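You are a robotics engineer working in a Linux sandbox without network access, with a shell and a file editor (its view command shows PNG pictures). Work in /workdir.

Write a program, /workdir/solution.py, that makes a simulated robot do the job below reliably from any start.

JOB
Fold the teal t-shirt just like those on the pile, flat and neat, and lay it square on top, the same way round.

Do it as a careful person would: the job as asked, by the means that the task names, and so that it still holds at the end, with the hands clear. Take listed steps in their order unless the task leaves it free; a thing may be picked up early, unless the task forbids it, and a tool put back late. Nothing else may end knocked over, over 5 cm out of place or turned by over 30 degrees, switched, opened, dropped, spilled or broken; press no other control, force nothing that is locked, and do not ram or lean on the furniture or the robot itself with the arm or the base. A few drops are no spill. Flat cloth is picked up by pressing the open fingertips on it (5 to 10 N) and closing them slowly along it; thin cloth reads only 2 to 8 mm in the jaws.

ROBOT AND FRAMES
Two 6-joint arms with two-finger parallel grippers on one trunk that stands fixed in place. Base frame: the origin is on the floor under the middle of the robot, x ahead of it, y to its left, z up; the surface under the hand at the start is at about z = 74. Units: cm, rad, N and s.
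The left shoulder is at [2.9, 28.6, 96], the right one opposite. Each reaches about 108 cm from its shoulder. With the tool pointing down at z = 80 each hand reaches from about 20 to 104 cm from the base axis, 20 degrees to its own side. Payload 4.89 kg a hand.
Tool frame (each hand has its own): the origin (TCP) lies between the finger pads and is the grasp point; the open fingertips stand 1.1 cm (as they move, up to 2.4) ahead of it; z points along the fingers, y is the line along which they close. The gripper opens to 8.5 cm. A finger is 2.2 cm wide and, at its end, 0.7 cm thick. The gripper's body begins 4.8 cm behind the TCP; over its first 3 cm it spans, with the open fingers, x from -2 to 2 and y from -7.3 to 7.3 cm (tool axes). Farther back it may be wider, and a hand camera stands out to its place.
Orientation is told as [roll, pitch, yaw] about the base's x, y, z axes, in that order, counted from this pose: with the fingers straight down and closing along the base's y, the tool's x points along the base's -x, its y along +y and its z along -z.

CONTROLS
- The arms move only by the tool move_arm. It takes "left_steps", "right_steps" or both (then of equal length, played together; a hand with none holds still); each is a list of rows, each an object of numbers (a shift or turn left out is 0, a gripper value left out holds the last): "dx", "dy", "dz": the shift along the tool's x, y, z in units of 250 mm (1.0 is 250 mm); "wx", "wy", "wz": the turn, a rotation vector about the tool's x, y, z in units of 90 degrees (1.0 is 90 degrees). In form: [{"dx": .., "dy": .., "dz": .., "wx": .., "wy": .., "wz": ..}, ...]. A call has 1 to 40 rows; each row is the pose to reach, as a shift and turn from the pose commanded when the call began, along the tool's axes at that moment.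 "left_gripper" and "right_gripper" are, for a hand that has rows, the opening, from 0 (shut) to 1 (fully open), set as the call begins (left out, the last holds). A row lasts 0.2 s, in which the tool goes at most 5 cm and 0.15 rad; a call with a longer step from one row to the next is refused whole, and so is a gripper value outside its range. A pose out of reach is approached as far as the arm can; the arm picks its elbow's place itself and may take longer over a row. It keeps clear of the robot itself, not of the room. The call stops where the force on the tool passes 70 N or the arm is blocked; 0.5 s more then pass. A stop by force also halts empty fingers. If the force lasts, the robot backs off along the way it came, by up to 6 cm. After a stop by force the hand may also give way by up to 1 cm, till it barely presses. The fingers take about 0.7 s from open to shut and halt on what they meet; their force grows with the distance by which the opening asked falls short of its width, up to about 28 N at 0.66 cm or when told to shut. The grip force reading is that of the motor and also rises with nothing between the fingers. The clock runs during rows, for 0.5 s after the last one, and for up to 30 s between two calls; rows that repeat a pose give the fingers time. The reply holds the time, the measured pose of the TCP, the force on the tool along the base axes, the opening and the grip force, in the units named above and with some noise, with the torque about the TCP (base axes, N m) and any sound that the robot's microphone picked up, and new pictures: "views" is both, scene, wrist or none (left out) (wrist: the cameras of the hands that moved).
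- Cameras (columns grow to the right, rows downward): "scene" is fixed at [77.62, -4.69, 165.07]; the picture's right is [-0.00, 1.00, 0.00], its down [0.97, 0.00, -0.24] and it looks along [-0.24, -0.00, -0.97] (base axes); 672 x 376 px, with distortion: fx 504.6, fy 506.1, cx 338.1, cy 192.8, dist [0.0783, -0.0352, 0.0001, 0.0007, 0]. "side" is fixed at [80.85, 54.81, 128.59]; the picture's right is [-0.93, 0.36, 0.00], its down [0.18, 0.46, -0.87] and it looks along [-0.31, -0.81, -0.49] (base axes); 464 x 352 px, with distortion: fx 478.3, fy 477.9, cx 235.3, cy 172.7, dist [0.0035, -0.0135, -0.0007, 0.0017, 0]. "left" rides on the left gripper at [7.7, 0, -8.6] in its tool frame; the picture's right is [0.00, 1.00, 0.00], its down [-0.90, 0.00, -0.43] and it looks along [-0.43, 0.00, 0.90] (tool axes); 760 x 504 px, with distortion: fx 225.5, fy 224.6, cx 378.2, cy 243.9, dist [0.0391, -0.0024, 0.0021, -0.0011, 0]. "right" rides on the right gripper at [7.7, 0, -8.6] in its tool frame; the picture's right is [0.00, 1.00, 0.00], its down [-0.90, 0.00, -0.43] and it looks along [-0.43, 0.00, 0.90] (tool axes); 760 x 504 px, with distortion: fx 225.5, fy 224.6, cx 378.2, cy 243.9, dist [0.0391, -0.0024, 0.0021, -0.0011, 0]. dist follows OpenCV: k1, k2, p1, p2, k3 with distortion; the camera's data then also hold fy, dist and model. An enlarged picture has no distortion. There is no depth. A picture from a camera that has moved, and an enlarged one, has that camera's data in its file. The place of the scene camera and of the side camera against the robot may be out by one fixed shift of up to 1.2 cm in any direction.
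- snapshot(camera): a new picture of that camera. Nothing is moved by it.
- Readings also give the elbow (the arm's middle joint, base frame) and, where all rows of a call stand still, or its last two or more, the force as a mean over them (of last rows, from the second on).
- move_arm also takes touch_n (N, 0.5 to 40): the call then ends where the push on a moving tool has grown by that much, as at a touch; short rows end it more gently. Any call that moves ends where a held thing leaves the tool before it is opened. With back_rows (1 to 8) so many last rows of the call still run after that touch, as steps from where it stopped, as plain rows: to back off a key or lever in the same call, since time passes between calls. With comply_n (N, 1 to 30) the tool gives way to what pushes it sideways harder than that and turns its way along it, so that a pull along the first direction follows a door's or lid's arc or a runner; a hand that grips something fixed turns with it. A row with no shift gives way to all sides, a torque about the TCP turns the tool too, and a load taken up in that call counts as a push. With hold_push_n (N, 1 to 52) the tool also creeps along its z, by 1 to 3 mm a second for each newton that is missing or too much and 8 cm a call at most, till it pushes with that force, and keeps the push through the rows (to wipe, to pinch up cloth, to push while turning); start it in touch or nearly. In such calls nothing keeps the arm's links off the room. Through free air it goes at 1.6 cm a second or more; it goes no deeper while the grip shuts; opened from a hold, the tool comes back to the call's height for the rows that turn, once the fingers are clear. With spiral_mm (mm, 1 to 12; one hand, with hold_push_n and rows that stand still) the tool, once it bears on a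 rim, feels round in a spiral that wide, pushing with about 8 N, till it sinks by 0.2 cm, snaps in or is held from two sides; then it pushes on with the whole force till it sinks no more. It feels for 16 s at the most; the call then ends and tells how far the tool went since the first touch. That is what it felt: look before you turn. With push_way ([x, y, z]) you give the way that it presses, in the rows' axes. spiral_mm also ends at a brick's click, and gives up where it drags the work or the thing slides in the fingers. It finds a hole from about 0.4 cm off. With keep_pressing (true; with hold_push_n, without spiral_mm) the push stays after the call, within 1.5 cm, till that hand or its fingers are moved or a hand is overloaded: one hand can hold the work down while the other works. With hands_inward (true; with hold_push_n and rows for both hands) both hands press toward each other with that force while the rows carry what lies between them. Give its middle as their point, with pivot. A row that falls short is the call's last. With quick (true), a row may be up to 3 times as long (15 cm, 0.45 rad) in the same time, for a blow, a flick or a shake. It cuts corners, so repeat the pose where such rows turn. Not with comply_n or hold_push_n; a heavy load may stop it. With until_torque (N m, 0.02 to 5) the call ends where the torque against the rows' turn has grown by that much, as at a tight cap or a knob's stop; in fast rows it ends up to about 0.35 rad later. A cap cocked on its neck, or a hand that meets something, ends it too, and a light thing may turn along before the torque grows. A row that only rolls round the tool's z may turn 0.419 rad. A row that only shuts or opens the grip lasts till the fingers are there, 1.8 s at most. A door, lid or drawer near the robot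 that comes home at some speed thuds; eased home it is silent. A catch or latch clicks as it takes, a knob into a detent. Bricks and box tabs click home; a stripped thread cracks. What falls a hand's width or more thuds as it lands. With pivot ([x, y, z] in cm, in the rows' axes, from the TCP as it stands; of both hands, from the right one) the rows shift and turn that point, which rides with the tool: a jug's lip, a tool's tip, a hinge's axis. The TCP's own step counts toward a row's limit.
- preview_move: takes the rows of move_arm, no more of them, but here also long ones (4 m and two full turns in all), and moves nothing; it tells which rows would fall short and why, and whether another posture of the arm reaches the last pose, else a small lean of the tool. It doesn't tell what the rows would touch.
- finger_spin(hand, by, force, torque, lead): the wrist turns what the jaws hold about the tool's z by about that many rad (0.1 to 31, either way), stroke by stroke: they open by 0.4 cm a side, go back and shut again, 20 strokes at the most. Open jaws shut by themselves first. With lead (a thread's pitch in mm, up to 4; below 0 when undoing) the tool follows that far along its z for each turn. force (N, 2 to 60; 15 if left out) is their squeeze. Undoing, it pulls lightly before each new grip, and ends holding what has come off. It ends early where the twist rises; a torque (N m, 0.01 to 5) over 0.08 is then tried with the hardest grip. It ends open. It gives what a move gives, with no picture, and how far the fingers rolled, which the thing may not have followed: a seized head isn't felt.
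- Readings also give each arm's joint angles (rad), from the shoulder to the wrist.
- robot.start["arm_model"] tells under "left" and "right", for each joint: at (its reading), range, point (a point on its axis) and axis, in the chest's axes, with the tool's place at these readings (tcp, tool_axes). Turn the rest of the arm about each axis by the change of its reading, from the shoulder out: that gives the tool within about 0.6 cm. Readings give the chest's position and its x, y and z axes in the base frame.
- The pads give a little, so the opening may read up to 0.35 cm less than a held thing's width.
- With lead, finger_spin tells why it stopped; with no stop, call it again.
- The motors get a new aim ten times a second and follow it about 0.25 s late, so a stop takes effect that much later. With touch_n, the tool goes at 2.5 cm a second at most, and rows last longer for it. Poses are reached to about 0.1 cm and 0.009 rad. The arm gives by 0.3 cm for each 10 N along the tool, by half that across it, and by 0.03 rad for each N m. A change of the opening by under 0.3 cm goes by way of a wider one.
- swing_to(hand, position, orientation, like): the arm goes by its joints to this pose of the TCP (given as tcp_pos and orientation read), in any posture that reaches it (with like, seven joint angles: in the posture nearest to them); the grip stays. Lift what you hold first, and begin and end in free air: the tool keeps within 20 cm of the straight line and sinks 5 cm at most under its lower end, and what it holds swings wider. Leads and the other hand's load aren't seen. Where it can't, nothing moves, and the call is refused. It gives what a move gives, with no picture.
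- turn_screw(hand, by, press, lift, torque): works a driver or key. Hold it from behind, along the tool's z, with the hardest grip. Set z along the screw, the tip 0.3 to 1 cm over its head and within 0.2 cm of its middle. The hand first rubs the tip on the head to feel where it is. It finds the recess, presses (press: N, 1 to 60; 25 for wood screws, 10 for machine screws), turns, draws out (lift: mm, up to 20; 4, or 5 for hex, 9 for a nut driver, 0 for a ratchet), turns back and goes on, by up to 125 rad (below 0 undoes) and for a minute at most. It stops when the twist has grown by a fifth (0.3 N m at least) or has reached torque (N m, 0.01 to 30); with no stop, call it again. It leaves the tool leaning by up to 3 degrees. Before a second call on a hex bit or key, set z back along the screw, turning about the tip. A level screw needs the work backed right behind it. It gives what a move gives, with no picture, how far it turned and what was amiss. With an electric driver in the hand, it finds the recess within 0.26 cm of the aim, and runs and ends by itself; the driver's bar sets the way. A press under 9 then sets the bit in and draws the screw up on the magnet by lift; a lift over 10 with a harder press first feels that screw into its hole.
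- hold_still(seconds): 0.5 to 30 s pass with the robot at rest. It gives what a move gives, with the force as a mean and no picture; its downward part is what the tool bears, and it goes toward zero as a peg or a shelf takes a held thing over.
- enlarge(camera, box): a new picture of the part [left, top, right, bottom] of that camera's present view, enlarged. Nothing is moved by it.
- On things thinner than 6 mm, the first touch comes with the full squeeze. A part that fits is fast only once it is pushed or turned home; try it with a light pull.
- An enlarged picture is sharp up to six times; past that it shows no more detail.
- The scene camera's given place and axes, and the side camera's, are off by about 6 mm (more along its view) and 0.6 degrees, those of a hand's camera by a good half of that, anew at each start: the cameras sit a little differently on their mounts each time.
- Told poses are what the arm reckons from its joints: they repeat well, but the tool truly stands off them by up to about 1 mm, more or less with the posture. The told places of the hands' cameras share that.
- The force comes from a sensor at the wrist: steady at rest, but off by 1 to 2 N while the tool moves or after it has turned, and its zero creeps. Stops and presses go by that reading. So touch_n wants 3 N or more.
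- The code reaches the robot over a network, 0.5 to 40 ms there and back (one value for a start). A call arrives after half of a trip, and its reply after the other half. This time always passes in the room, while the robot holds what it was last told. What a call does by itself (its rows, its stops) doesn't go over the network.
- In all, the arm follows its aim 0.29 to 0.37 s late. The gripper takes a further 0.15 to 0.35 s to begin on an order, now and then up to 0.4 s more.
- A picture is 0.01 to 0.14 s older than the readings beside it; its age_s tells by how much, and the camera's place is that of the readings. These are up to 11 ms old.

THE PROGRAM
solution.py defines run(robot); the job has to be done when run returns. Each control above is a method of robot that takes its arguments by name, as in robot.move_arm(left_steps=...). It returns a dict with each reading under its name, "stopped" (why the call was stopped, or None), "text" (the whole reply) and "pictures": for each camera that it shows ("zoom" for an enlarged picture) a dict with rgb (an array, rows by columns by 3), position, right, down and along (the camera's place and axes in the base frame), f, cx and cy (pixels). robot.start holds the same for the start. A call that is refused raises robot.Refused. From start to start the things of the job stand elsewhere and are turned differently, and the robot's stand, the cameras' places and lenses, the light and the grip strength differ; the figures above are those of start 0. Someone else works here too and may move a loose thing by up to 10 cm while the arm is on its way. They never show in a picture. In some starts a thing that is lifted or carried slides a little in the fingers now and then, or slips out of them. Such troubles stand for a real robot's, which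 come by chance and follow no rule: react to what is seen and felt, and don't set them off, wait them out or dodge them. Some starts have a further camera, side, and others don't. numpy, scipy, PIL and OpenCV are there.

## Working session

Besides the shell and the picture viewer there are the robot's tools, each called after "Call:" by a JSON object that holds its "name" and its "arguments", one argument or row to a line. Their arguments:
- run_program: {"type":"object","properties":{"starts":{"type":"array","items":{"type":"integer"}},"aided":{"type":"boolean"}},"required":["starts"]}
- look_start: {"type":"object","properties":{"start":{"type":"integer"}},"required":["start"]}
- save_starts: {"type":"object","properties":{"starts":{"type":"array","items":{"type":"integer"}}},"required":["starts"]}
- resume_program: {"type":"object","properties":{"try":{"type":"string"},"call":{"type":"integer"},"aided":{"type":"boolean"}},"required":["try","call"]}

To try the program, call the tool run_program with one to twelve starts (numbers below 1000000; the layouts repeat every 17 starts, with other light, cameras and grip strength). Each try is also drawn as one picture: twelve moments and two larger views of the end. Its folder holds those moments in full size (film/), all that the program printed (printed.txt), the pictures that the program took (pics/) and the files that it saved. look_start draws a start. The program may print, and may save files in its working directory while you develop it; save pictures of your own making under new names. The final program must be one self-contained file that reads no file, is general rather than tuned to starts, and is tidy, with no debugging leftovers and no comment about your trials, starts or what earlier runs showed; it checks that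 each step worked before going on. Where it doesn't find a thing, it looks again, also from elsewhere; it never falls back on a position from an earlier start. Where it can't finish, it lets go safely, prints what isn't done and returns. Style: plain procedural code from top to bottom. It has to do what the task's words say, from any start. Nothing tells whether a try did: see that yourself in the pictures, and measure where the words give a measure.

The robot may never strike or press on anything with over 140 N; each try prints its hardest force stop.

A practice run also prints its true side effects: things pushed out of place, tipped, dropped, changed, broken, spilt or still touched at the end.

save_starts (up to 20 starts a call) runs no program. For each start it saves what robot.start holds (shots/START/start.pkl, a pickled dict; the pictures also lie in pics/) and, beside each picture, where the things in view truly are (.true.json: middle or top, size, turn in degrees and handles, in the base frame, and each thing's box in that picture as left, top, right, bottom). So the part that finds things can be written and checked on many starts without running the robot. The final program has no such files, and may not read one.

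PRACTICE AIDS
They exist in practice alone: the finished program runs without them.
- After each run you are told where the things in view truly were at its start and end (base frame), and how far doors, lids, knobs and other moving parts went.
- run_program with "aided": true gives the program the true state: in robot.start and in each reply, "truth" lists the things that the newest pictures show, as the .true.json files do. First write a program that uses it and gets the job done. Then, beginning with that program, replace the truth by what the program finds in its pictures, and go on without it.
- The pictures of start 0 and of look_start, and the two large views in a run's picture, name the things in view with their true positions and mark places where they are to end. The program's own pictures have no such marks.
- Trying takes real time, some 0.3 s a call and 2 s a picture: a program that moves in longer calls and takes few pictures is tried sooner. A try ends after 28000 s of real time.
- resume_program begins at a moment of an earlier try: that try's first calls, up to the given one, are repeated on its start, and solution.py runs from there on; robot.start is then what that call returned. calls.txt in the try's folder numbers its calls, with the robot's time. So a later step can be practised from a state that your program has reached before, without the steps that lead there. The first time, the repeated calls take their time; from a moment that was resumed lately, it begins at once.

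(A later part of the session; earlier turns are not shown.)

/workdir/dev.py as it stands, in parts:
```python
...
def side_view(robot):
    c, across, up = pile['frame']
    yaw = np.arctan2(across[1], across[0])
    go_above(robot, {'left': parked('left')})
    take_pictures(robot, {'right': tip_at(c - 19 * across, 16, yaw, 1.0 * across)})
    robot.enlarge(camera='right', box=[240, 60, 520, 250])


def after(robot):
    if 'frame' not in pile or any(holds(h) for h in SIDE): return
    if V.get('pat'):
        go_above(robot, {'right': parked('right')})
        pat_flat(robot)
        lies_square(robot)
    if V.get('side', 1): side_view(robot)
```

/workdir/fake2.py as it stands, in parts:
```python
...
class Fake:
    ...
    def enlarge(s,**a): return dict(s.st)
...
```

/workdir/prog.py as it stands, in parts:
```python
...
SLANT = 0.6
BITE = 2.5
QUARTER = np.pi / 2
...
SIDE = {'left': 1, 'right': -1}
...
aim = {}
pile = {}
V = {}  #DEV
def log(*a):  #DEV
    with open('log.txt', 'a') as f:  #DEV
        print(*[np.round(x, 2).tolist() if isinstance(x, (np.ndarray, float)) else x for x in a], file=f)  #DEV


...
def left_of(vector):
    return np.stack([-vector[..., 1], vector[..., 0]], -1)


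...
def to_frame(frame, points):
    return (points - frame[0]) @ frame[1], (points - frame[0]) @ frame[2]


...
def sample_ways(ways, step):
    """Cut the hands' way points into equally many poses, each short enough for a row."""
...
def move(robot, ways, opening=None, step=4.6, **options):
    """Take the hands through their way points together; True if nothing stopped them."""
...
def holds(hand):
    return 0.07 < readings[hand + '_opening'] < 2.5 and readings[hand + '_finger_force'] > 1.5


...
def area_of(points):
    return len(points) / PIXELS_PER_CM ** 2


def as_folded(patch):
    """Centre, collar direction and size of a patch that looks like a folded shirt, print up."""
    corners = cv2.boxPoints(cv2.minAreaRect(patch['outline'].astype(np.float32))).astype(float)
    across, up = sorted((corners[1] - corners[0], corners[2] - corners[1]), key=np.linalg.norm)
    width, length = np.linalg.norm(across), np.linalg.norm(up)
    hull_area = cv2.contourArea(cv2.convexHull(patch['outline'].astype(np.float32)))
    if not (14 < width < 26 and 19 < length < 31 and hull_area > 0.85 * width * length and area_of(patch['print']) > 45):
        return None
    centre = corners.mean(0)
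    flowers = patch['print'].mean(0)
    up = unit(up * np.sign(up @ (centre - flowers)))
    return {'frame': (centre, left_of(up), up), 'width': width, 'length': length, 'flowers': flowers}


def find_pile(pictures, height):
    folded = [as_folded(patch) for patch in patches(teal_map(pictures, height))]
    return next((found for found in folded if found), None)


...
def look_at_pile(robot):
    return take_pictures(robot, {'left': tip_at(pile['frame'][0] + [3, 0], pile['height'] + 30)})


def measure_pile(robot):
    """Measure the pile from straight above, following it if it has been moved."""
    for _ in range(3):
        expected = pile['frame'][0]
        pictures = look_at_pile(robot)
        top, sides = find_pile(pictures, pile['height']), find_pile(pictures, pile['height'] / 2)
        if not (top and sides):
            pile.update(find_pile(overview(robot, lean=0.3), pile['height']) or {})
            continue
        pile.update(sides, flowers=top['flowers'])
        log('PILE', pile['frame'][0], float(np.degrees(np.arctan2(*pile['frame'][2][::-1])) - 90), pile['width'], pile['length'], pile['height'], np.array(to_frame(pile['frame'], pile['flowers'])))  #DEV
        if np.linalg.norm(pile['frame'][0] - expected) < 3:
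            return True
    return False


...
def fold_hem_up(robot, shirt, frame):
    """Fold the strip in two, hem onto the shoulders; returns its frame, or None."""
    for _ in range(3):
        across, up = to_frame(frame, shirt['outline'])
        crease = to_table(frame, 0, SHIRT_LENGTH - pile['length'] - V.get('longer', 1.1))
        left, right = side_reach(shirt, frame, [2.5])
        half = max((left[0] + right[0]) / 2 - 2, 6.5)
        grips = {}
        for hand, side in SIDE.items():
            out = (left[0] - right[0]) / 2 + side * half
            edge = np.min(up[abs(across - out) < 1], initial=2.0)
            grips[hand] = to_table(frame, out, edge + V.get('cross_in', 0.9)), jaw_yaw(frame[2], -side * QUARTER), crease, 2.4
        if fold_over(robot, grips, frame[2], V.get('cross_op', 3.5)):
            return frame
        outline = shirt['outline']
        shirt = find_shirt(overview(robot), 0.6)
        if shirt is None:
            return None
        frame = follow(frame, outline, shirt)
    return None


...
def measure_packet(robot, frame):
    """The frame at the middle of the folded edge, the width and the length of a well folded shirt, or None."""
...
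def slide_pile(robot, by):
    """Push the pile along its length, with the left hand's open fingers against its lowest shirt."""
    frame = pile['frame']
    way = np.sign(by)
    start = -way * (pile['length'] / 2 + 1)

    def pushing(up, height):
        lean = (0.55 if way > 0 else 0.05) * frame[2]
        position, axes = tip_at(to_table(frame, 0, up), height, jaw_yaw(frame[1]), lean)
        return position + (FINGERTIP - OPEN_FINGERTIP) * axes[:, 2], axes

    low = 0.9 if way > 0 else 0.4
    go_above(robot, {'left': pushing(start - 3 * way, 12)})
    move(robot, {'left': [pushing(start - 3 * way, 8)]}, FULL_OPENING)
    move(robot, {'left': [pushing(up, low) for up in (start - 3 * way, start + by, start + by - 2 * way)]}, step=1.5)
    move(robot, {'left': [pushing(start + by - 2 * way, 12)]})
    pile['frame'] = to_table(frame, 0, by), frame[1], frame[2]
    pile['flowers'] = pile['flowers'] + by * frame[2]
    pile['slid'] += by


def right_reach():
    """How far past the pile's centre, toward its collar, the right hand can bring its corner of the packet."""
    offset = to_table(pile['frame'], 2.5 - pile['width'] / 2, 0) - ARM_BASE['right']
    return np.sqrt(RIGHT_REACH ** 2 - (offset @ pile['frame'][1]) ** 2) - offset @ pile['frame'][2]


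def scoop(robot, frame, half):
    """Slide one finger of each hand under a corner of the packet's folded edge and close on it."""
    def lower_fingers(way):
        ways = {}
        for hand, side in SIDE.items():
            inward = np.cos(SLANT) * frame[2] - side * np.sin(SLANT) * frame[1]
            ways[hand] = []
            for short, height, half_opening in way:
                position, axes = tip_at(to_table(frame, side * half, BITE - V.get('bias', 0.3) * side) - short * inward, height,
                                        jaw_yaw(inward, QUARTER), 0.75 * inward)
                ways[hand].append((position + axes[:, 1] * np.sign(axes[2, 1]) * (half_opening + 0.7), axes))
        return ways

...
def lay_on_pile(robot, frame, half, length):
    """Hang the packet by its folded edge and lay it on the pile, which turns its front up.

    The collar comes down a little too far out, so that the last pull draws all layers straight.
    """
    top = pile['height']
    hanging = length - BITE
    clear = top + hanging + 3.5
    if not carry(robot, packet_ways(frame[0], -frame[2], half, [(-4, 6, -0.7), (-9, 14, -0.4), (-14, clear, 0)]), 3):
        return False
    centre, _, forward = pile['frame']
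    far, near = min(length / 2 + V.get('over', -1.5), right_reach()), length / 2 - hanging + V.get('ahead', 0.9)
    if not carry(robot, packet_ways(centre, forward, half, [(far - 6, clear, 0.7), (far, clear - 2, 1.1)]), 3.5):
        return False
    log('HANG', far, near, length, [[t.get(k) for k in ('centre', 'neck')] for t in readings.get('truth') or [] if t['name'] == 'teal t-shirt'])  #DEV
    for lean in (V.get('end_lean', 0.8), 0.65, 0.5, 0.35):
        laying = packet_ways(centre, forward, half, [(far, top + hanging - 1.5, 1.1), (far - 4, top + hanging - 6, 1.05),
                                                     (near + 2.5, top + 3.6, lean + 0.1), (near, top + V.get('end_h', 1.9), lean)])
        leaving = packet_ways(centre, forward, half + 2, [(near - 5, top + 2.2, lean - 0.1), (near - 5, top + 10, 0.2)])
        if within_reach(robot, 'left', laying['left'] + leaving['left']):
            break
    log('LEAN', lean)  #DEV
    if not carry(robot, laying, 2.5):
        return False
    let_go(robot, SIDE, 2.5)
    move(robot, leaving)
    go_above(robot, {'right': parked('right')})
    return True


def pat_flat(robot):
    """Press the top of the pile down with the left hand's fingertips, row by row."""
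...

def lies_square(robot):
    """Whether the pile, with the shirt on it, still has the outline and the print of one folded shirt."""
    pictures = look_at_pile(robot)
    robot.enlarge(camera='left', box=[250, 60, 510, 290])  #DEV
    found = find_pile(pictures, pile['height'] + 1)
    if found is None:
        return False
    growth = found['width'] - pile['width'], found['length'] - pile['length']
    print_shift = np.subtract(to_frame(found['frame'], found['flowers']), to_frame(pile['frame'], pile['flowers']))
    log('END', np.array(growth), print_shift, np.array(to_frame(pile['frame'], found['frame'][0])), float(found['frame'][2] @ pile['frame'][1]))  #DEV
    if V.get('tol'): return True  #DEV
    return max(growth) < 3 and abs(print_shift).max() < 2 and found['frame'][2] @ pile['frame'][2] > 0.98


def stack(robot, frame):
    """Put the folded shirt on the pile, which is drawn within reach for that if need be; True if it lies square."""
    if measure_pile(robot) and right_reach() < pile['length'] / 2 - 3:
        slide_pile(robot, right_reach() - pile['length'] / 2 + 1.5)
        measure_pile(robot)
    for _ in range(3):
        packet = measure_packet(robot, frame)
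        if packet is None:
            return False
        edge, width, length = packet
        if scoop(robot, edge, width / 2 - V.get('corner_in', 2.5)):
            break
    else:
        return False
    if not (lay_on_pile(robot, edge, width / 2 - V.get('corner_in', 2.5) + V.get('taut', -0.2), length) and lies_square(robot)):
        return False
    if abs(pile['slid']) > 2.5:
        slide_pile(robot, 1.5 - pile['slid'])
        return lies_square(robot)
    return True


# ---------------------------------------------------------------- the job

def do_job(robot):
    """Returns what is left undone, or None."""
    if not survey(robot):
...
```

View /workdir/tmp/a.png

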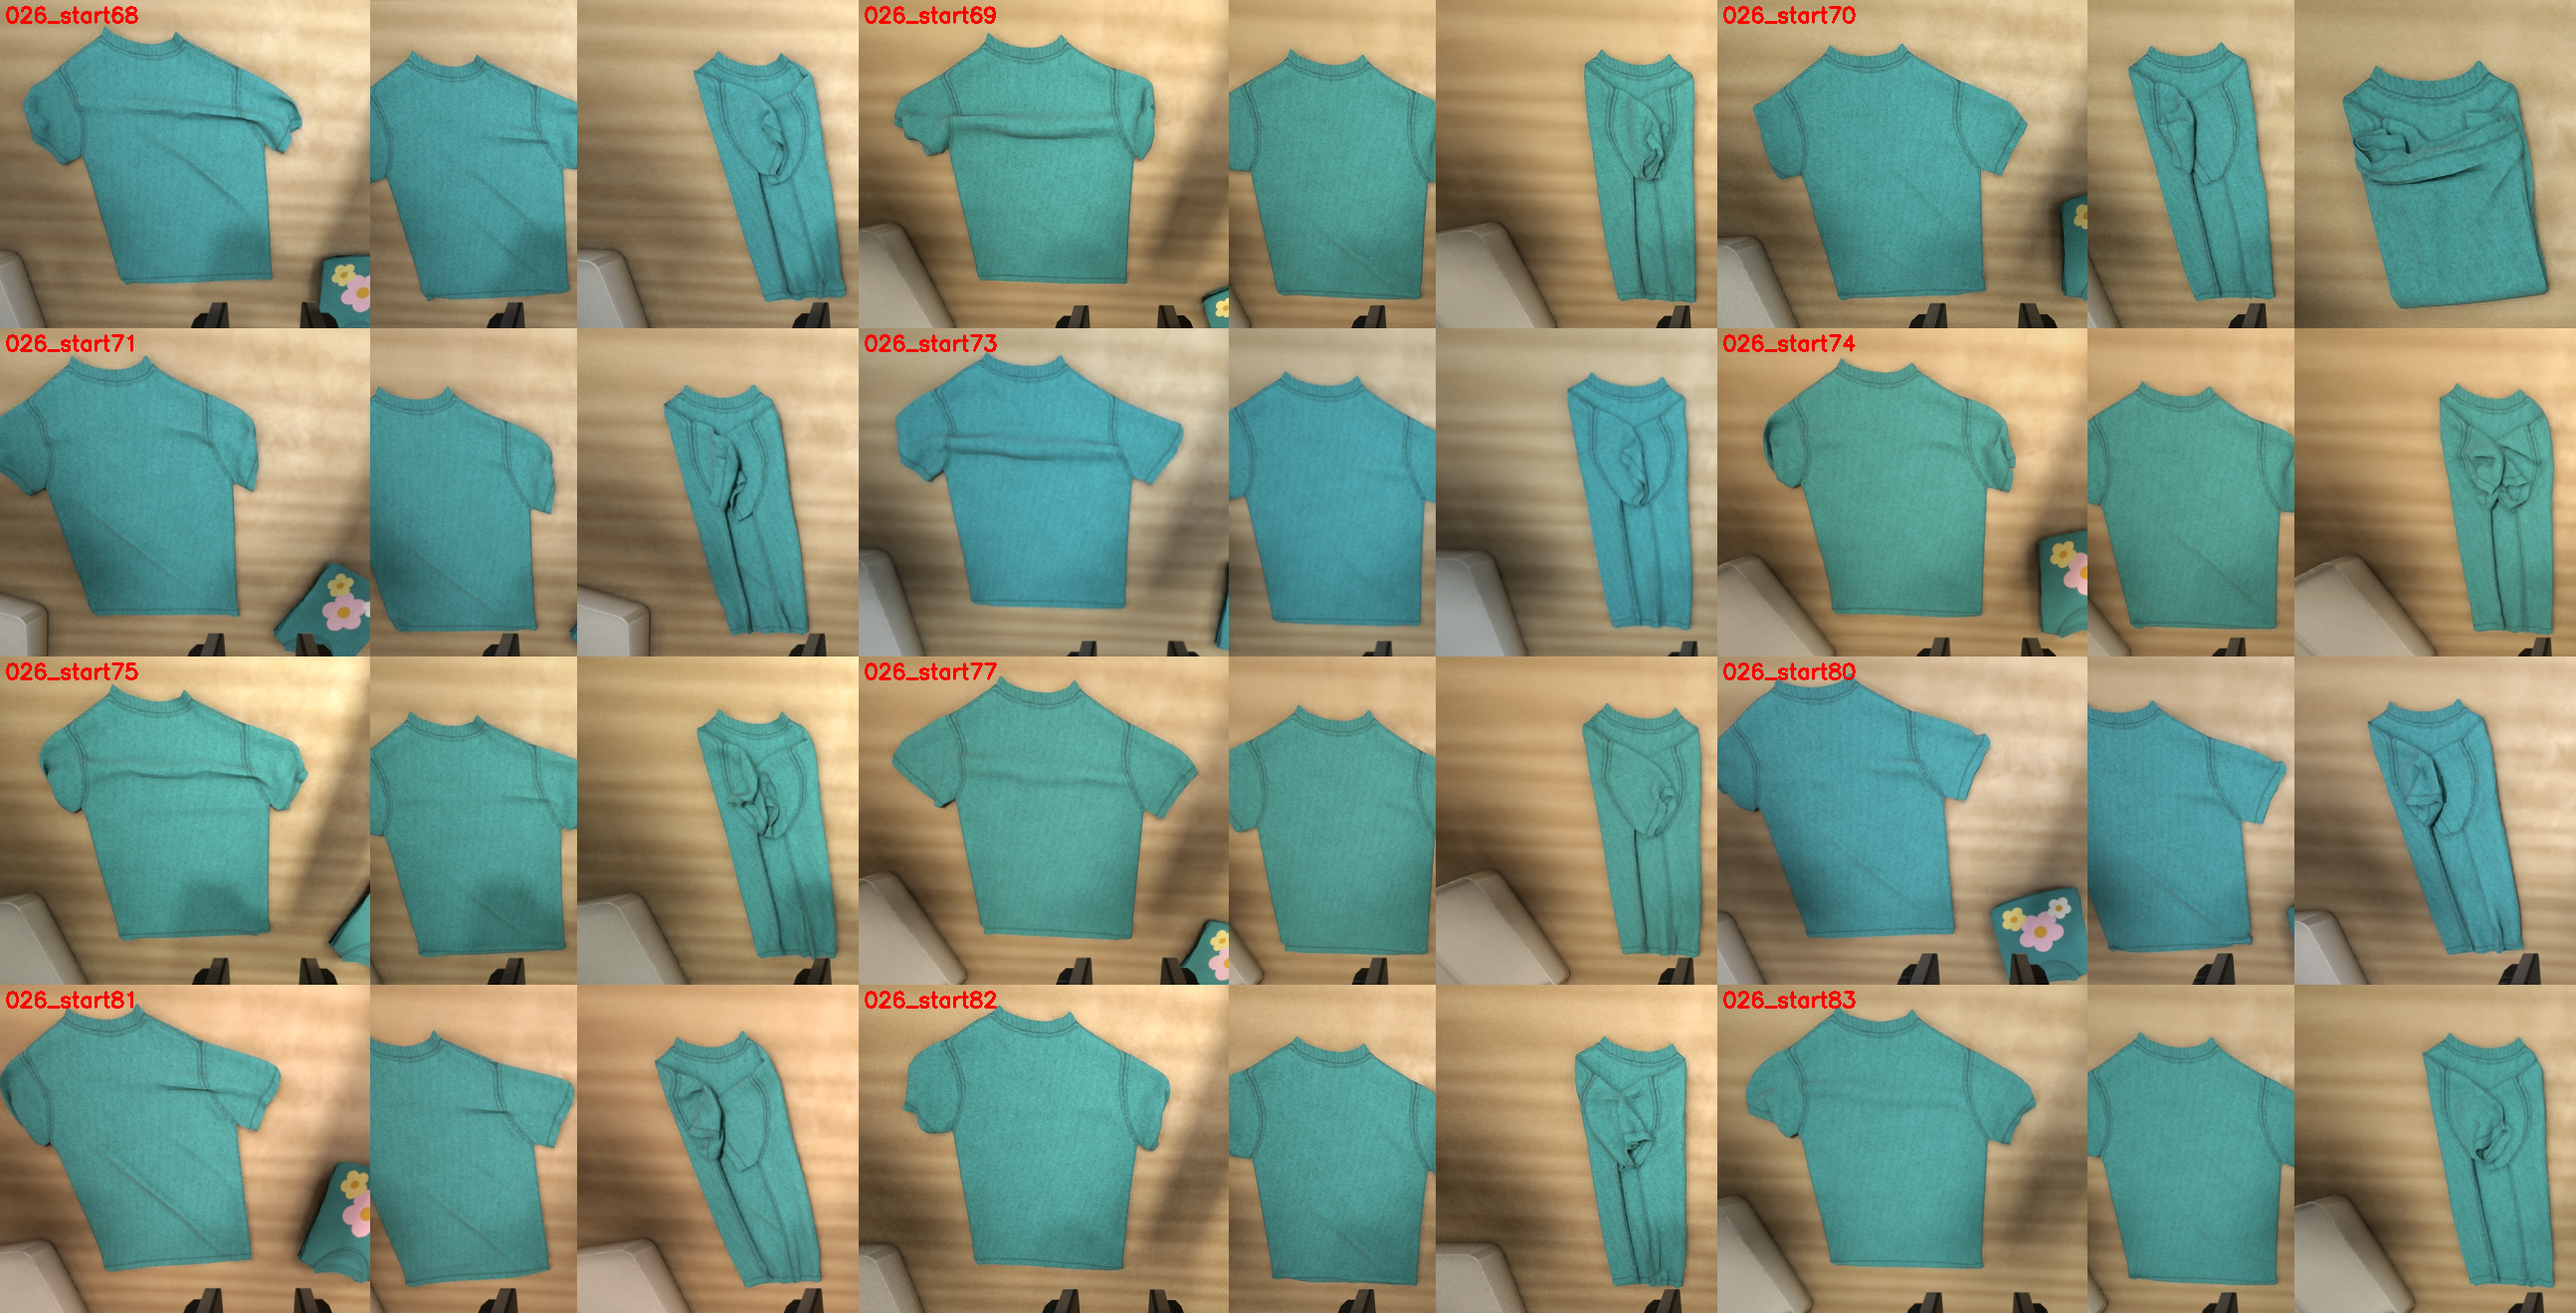

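```bash
cd /workdir; cp prog.py old/prog_026.py; python3 - <<'E'
import re
s=open('prog.py').read()
def rep(a,b):
    global s
    assert s.count(a)==1,(a,s.count(a))
    s=s.replace(a,b)
s=''.join(l for l in s.splitlines(True) if not re.search(r"side_out|V.get\('sweep'\)|4.5 \* frame\[1\], -0.8",l))
rep("V.get('bias', 0.3)","V.get('bias', 0.45)")
rep("BITE = 2.5","BITE = 2.6")
rep("V.get('longer', 1.1)","V.get('longer', 0.9)")
rep("V.get('ahead', 0.9)","V.get('ahead', 0.45)")
rep("(V.get('end_lean', 0.8), 0.65, 0.5, 0.35)","(V.get('end_lean', 0.65), 0.5, 0.35)")
rep("(0.55 if way > 0 else 0.05)","(0.3 if way > 0 else 0.05)")
rep("    low = 0.9 if way > 0 else 0.4\n","")
rep("pushing(up, low)","pushing(up, 0.4)")
rep("""    return {'frame': (centre, left_of(up), up), 'width': width, 'length': length, 'flowers': flowers}""",
"""    return {'frame': (centre, left_of(up), up), 'width': width, 'length': length, 'flowers': flowers,
            'print tip': ((patch['print'] - centre) @ up).max(), 'print area': area_of(patch['print'])}""")
rep("pile.update(sides, flowers=top['flowers'])","pile.update(top, frame=sides['frame'], width=sides['width'], length=sides['length'])")
i=s.index("def lies_square"); j=s.index("# ---------------------------------------------------------------- the job")
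s=s[:i]+'''def lies_square(robot):
    """Whether the pile still has the outline of one folded shirt, with a new print whole and in place on top."""
    found = find_pile(look_at_pile(robot), pile['height'] + 1)
    robot.enlarge(camera='left', box=[250, 40, 510, 290])  #DEV
    if found is None:
        return False
    growth = found['width'] - pile['width'], found['length'] - pile['length']
    log('END', np.array(growth), float(to_frame(found['frame'], found['flowers'])[0]), found['print tip'] - pile['print tip'], found['print area'] / pile['print area'], float(found['frame'][2] @ pile['frame'][1]))  #DEV
    if V.pop('reject', 0): return False  #DEV
    return (max(growth) < 3.2 and found['frame'][2] @ pile['frame'][2] > 0.97
            and abs(to_frame(found['frame'], found['flowers'])[0]) < 2
            and 0.5 < found['print tip'] - pile['print tip'] < 4.5 and found['print area'] > 0.85 * pile['print area'])


def push_pile_back(robot):
    if pile['slid'] < -2.5:
        slide_pile(robot, 0.7 - pile['slid'])


def stack(robot, frame):
    """Put the folded shirt on the pile, which is drawn within reach for that if need be; True if it lies square."""
    if measure_pile(robot) and right_reach() < pile['length'] / 2 - 3:
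        slide_pile(robot, right_reach() - pile['length'] / 2 + 1.5)
        measure_pile(robot)
    for _ in range(3):
        packet = measure_packet(robot, frame)
        if packet is None:
            return False
        edge, width, length = packet
        if scoop(robot, edge, width / 2 - V.get('corner_in', 2.5)):
            break
    else:
        return False
    if not (lay_on_pile(robot, edge, width / 2 - V.get('corner_in', 2.5) + V.get('taut', -0.2), length) and lies_square(robot)):
        return False
    pat_flat(robot)
    push_pile_back(robot)
    return lies_square(robot)


'''+s[j:]
open('prog.py','w').write(s)
d=open('dev.py').read()
d=d[:d.index("def after(robot)")]+'''def after(robot):
    if 'frame' not in pile or any(holds(h) for h in SIDE): return
    if V.get('side', 1): side_view(robot)


plain_carry = carry
seen_calls = {}


def carry(robot, ways, step=4.6):
    import inspect
    names = [f.function for f in inspect.stack()[1:3]]
    name = names[1] if names[0] == 'carry_level' else names[0]
    seen_calls[name] = seen_calls.get(name, 0) + 1
    for n, k, hands, part in V.get('drop', []):
        if n == name and k == seen_calls[name]:
            poses = sample_ways(ways, step)
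            move(robot, {h: p[:max(1, int(len(p) * part))] for h, p in poses.items()}, 0, step + 0.3)
            log('DROP', n, k, hands)
            hands = [h for h in hands if h in ways]
            move(robot, {h: [aim[h]] * 3 for h in hands}, 5)
            move(robot, {h: [aim[h]] * 3 for h in hands}, 0)
            return False
    return plain_carry(robot, ways, step)
'''
open('dev.py','w').write(d)
E
cat > tmp/variants.json <<'E'
{"all":{"attempts":3,"limit":520},
"0":{"drop":[["drag_out",1,["left"],0.4],["lay_by_hem",1,["right"],0.7]]},
"2":{"drop":[["lay_by_hem",1,["left"],0.3]]},
"3":{"drop":[["lift_and_stretch",1,["right"],0.8],["lay_toward_robot",2,["left","right"],0.3]]},
"5":{"drop":[["fold_over",1,["left"],0.6]]},
"6":{"drop":[["fold_over",2,["left"],0.5]]},
"7":{"drop":[["fold_over",3,["right"],0.45]]},
"9":{"drop":[["lay_on_pile",1,["left"],1.0]]},
"12":{"drop":[["lay_on_pile",2,["left","right"],1.0]]},
"13":{"drop":[["lay_on_pile",3,["right"],0.5]]},
"14":{"reject":1},"1":{"reject":1},
"15":{"drop":[["lay_on_pile",2,["left","right"],0.6]]}}
E
cat prog.py dev.py > solution.py; cat fake2.py | head -80; python3 fake2.py 0,14,13 2>&1 | tail -12
```

```text
"""Dry run with drawn pictures: scripted cloth outlines, reach model, no physics."""
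import pickle, json, sys, os, numpy as np, cv2, kin
from scipy.spatial.transform import Rotation as Rot
PILES={0:(74.4,35.5,-89),1:(80,44.5,-68),2:(61.9,40,-78),3:(72.1,29.9,-121),4:(76.2,45.7,-98),5:(68.2,44.6,-87),6:(63.2,35.1,-81),7:(66.6,40.9,-114),8:(71.3,43.9,-70),9:(77.8,37.1,-110),10:(62.8,37.4,-61),11:(63.7,39.5,-67),12:(70.5,28.4,-73),13:(60.9,33.8,-105),14:(57.2,50.2,-90),15:(57.3,48.7,-100),16:(71.9,44.5,-67)}
half=[(0,1.1),(3,0.8),(5.2,0),(6.3,1.4),(10,3.2),(13.7,4.7),(17,6.2),(19.5,12),(18,20),(15.8,19),(15.8,42),(0,42)]
def flat(l=99,r=99,n=99,y0=0):
    P=np.array(half+[(-a,d) for a,d in half[::-1]]); return np.c_[29.5+np.minimum(P[:,1],n),y0+np.clip(P[:,0],-r,l)]
def stages(y0):
  return [[(84.7,-12.3),(84.7,-7.3),(80.5,-7),(82.5,-3),(82,3),(74,5),(68,4),(63.5,-2),(67,-5),(63,-9),(68,-10),(73,-16),(80.5,-12.5)],
  [(38,25),(41,25),(54,-20),(50,-17),(44,-21),(36,-20),(31,-5)],
  [(33,22),(33,-21),(51,-8),(50,-11),(60,-10),(58,12),(48,19)],
  [(33,23),(33,-22),(39,-18),(56,-21),(62,9),(40,14)],
  flat(y0=y0),flat(y0=y0),flat(y0=y0),flat(9.4,y0=y0),flat(9.4,9.4,y0=y0),flat(9.4,9.4,22.9,y0=y0),[]]
class Refused(Exception): pass
class Fake:
    Refused=Refused
    def __init__(s,n,y0=0):
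        s.start=pickle.load(open(f'/workdir/shots/{n}/start.pkl','rb')); s.st=dict(s.start); s.k=n
        s.q={h:np.array(s.start[h+'_joint angles'])[kin.J] for h in ('left','right')}; s.n=0; s.stage=0; s.polys=stages(y0)
    def picture(s,h):
        p=dict(s.start['pictures'][h]); p0=np.array(s.st[h+'_tcp_pos']); R=Rot.from_euler('xyz',s.st[h+'_orientation']).as_matrix()@kin.DOWN
        p.update(position=p0+R@[7.7,0,-8.6],right=R@[0,1,0],down=R@[-0.9028,0,-0.43],along=R@[-0.43,0,0.9028])
        import vis
        im=np.zeros((504,760,3),np.uint8); im[:]=(200,160,110)
        def draw(P,z,c):
            P=np.array(P,float); P=np.vstack([np.linspace(a,b,8) for a,b in zip(P,np.roll(P,-1,0))])
            uv=vis.project(dict(p,dist=np.array(p['dist'])),np.c_[P,P[:,0]*0+z]); uv=uv[np.isfinite(uv).all(1)]
            if len(uv): cv2.fillPoly(im,[(uv*16).astype(np.int32)],c,cv2.LINE_AA,4)
        x,y,a=PILES[s.k]; a=np.radians(a+90); u=np.array([np.cos(a),np.sin(a)]); e=np.array([-u[1],u[0]]); T=lambda a,d: np.array([x,y])+a*e+(11.45-d)*u
        for z in (75,76,77,78.2): draw([T(*q) for q in [(0,1.1),(5.2,0),(9.4,3),(9.4,22.9),(-9.4,22.9),(-9.4,3),(-5.2,0)]],z,(50,150,145))
        for a,d,r in ((0,15.2,4.3),(4.6,19,2.2),(-4.6,19,2.4)): draw([T(a+r*np.cos(t),d+r*np.sin(t)) for t in np.arange(12)*np.pi/6],78.2,(240,210,220))
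        P=s.polys[min(s.stage,len(s.polys)-1)]
        if len(P): draw(P,74.3 if s.stage<9 else 75.2,(50,150,145))
        p['rgb']=im; return p
    def move_arm(s,**a):
        n=0; s.n+=1; closed=False
        for h in ('left','right'):
            rows=a.get(h+'_steps')
            if not rows: continue
            assert len(rows)<=40
            p0=np.array(s.st[h+'_tcp_pos']); R0=Rot.from_euler('xyz',s.st[h+'_orientation']).as_matrix()@kin.DOWN
            pp,RR=p0,R0; worst=0
            if a.get('touch_n') and abs(rows[-1]['dz'])<0.01: rows=rows[:1]; s.stop=True
            if a.get('touch_n') and abs(rows[-1]['dz'])>=0.01: rows=[r for r in rows if p0[2]-r['dz']*25>80.55] or rows[:1]
            for r in rows:
                p=p0+R0@np.array([r['dx'],r['dy'],r['dz']])*25; R=R0@Rot.from_rotvec(np.array([r['wx'],r['wy'],r['wz']])*np.pi/2).as_matrix()
                assert np.linalg.norm(p-pp)<5.01 and Rot.from_matrix(RR.T@R).magnitude()<0.151
                pp,RR=p,R; s.q[h],e=kin.ik(h,p,R,s.q[h]); worst=max(worst,e)
            if worst>0.2: print('call',s.n,'stage',s.stage,h,'short by %.1f'%worst,p.round(),s.q[h].round(2))
            s.st[h+'_tcp_pos']=list(p.round(2).tolist()); s.st[h+'_orientation']=list(Rot.from_matrix(R@kin.DOWN).as_euler('xyz')); n=len(rows)
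            s.st[h+'_contact_force']=[0,0,7]
            if h+'_gripper' in a:
                g=a[h+'_gripper']; closed|=g==0 and s.st[h+'_opening']>1
                s.st[h+'_opening']=max(0.3,g*8.5); s.st[h+'_finger_force']=20*(g==0)
        s.stage+=closed
        s.st['clock']+=n*0.2+0.5+1.0*closed; s.st['stopped']='touch' if a.get('touch_n') else None; s.st['text']=''
        s.st['pictures']={h:s.picture(h) for h in ('left','right') if a.get(h+'_steps')} if a.get('views') else {}
        return dict(s.st)
    def preview_move(s,**a):
        assert all(len(v)<=40 for v in a.values()); return dict(text='')
    def enlarge(s,**a): return dict(s.st)
    def snapshot(s,camera): return dict(s.st,pictures={camera:s.picture(camera)} if camera in ('left','right') else {})
if __name__=='__main__':
    import importlib, solution
    os.chdir('/workdir/tmp'); open('log.txt','w')
    for n in map(int,sys.argv[1].split(',')):
        importlib.reload(solution); f=Fake(n,{3:-5,12:-5}.get(n,0)); solution.run(f); print(n,f.n,'calls')
Not done: the shirt could not be spread flat, so it is neither folded nor stacked.
0 132 calls
Not done: the shirt could not be spread flat, so it is neither folded nor stacked.
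14 144 calls
Not done: the shirt could not be spread flat, so it is neither folded nor stacked.
13 115 calls
```

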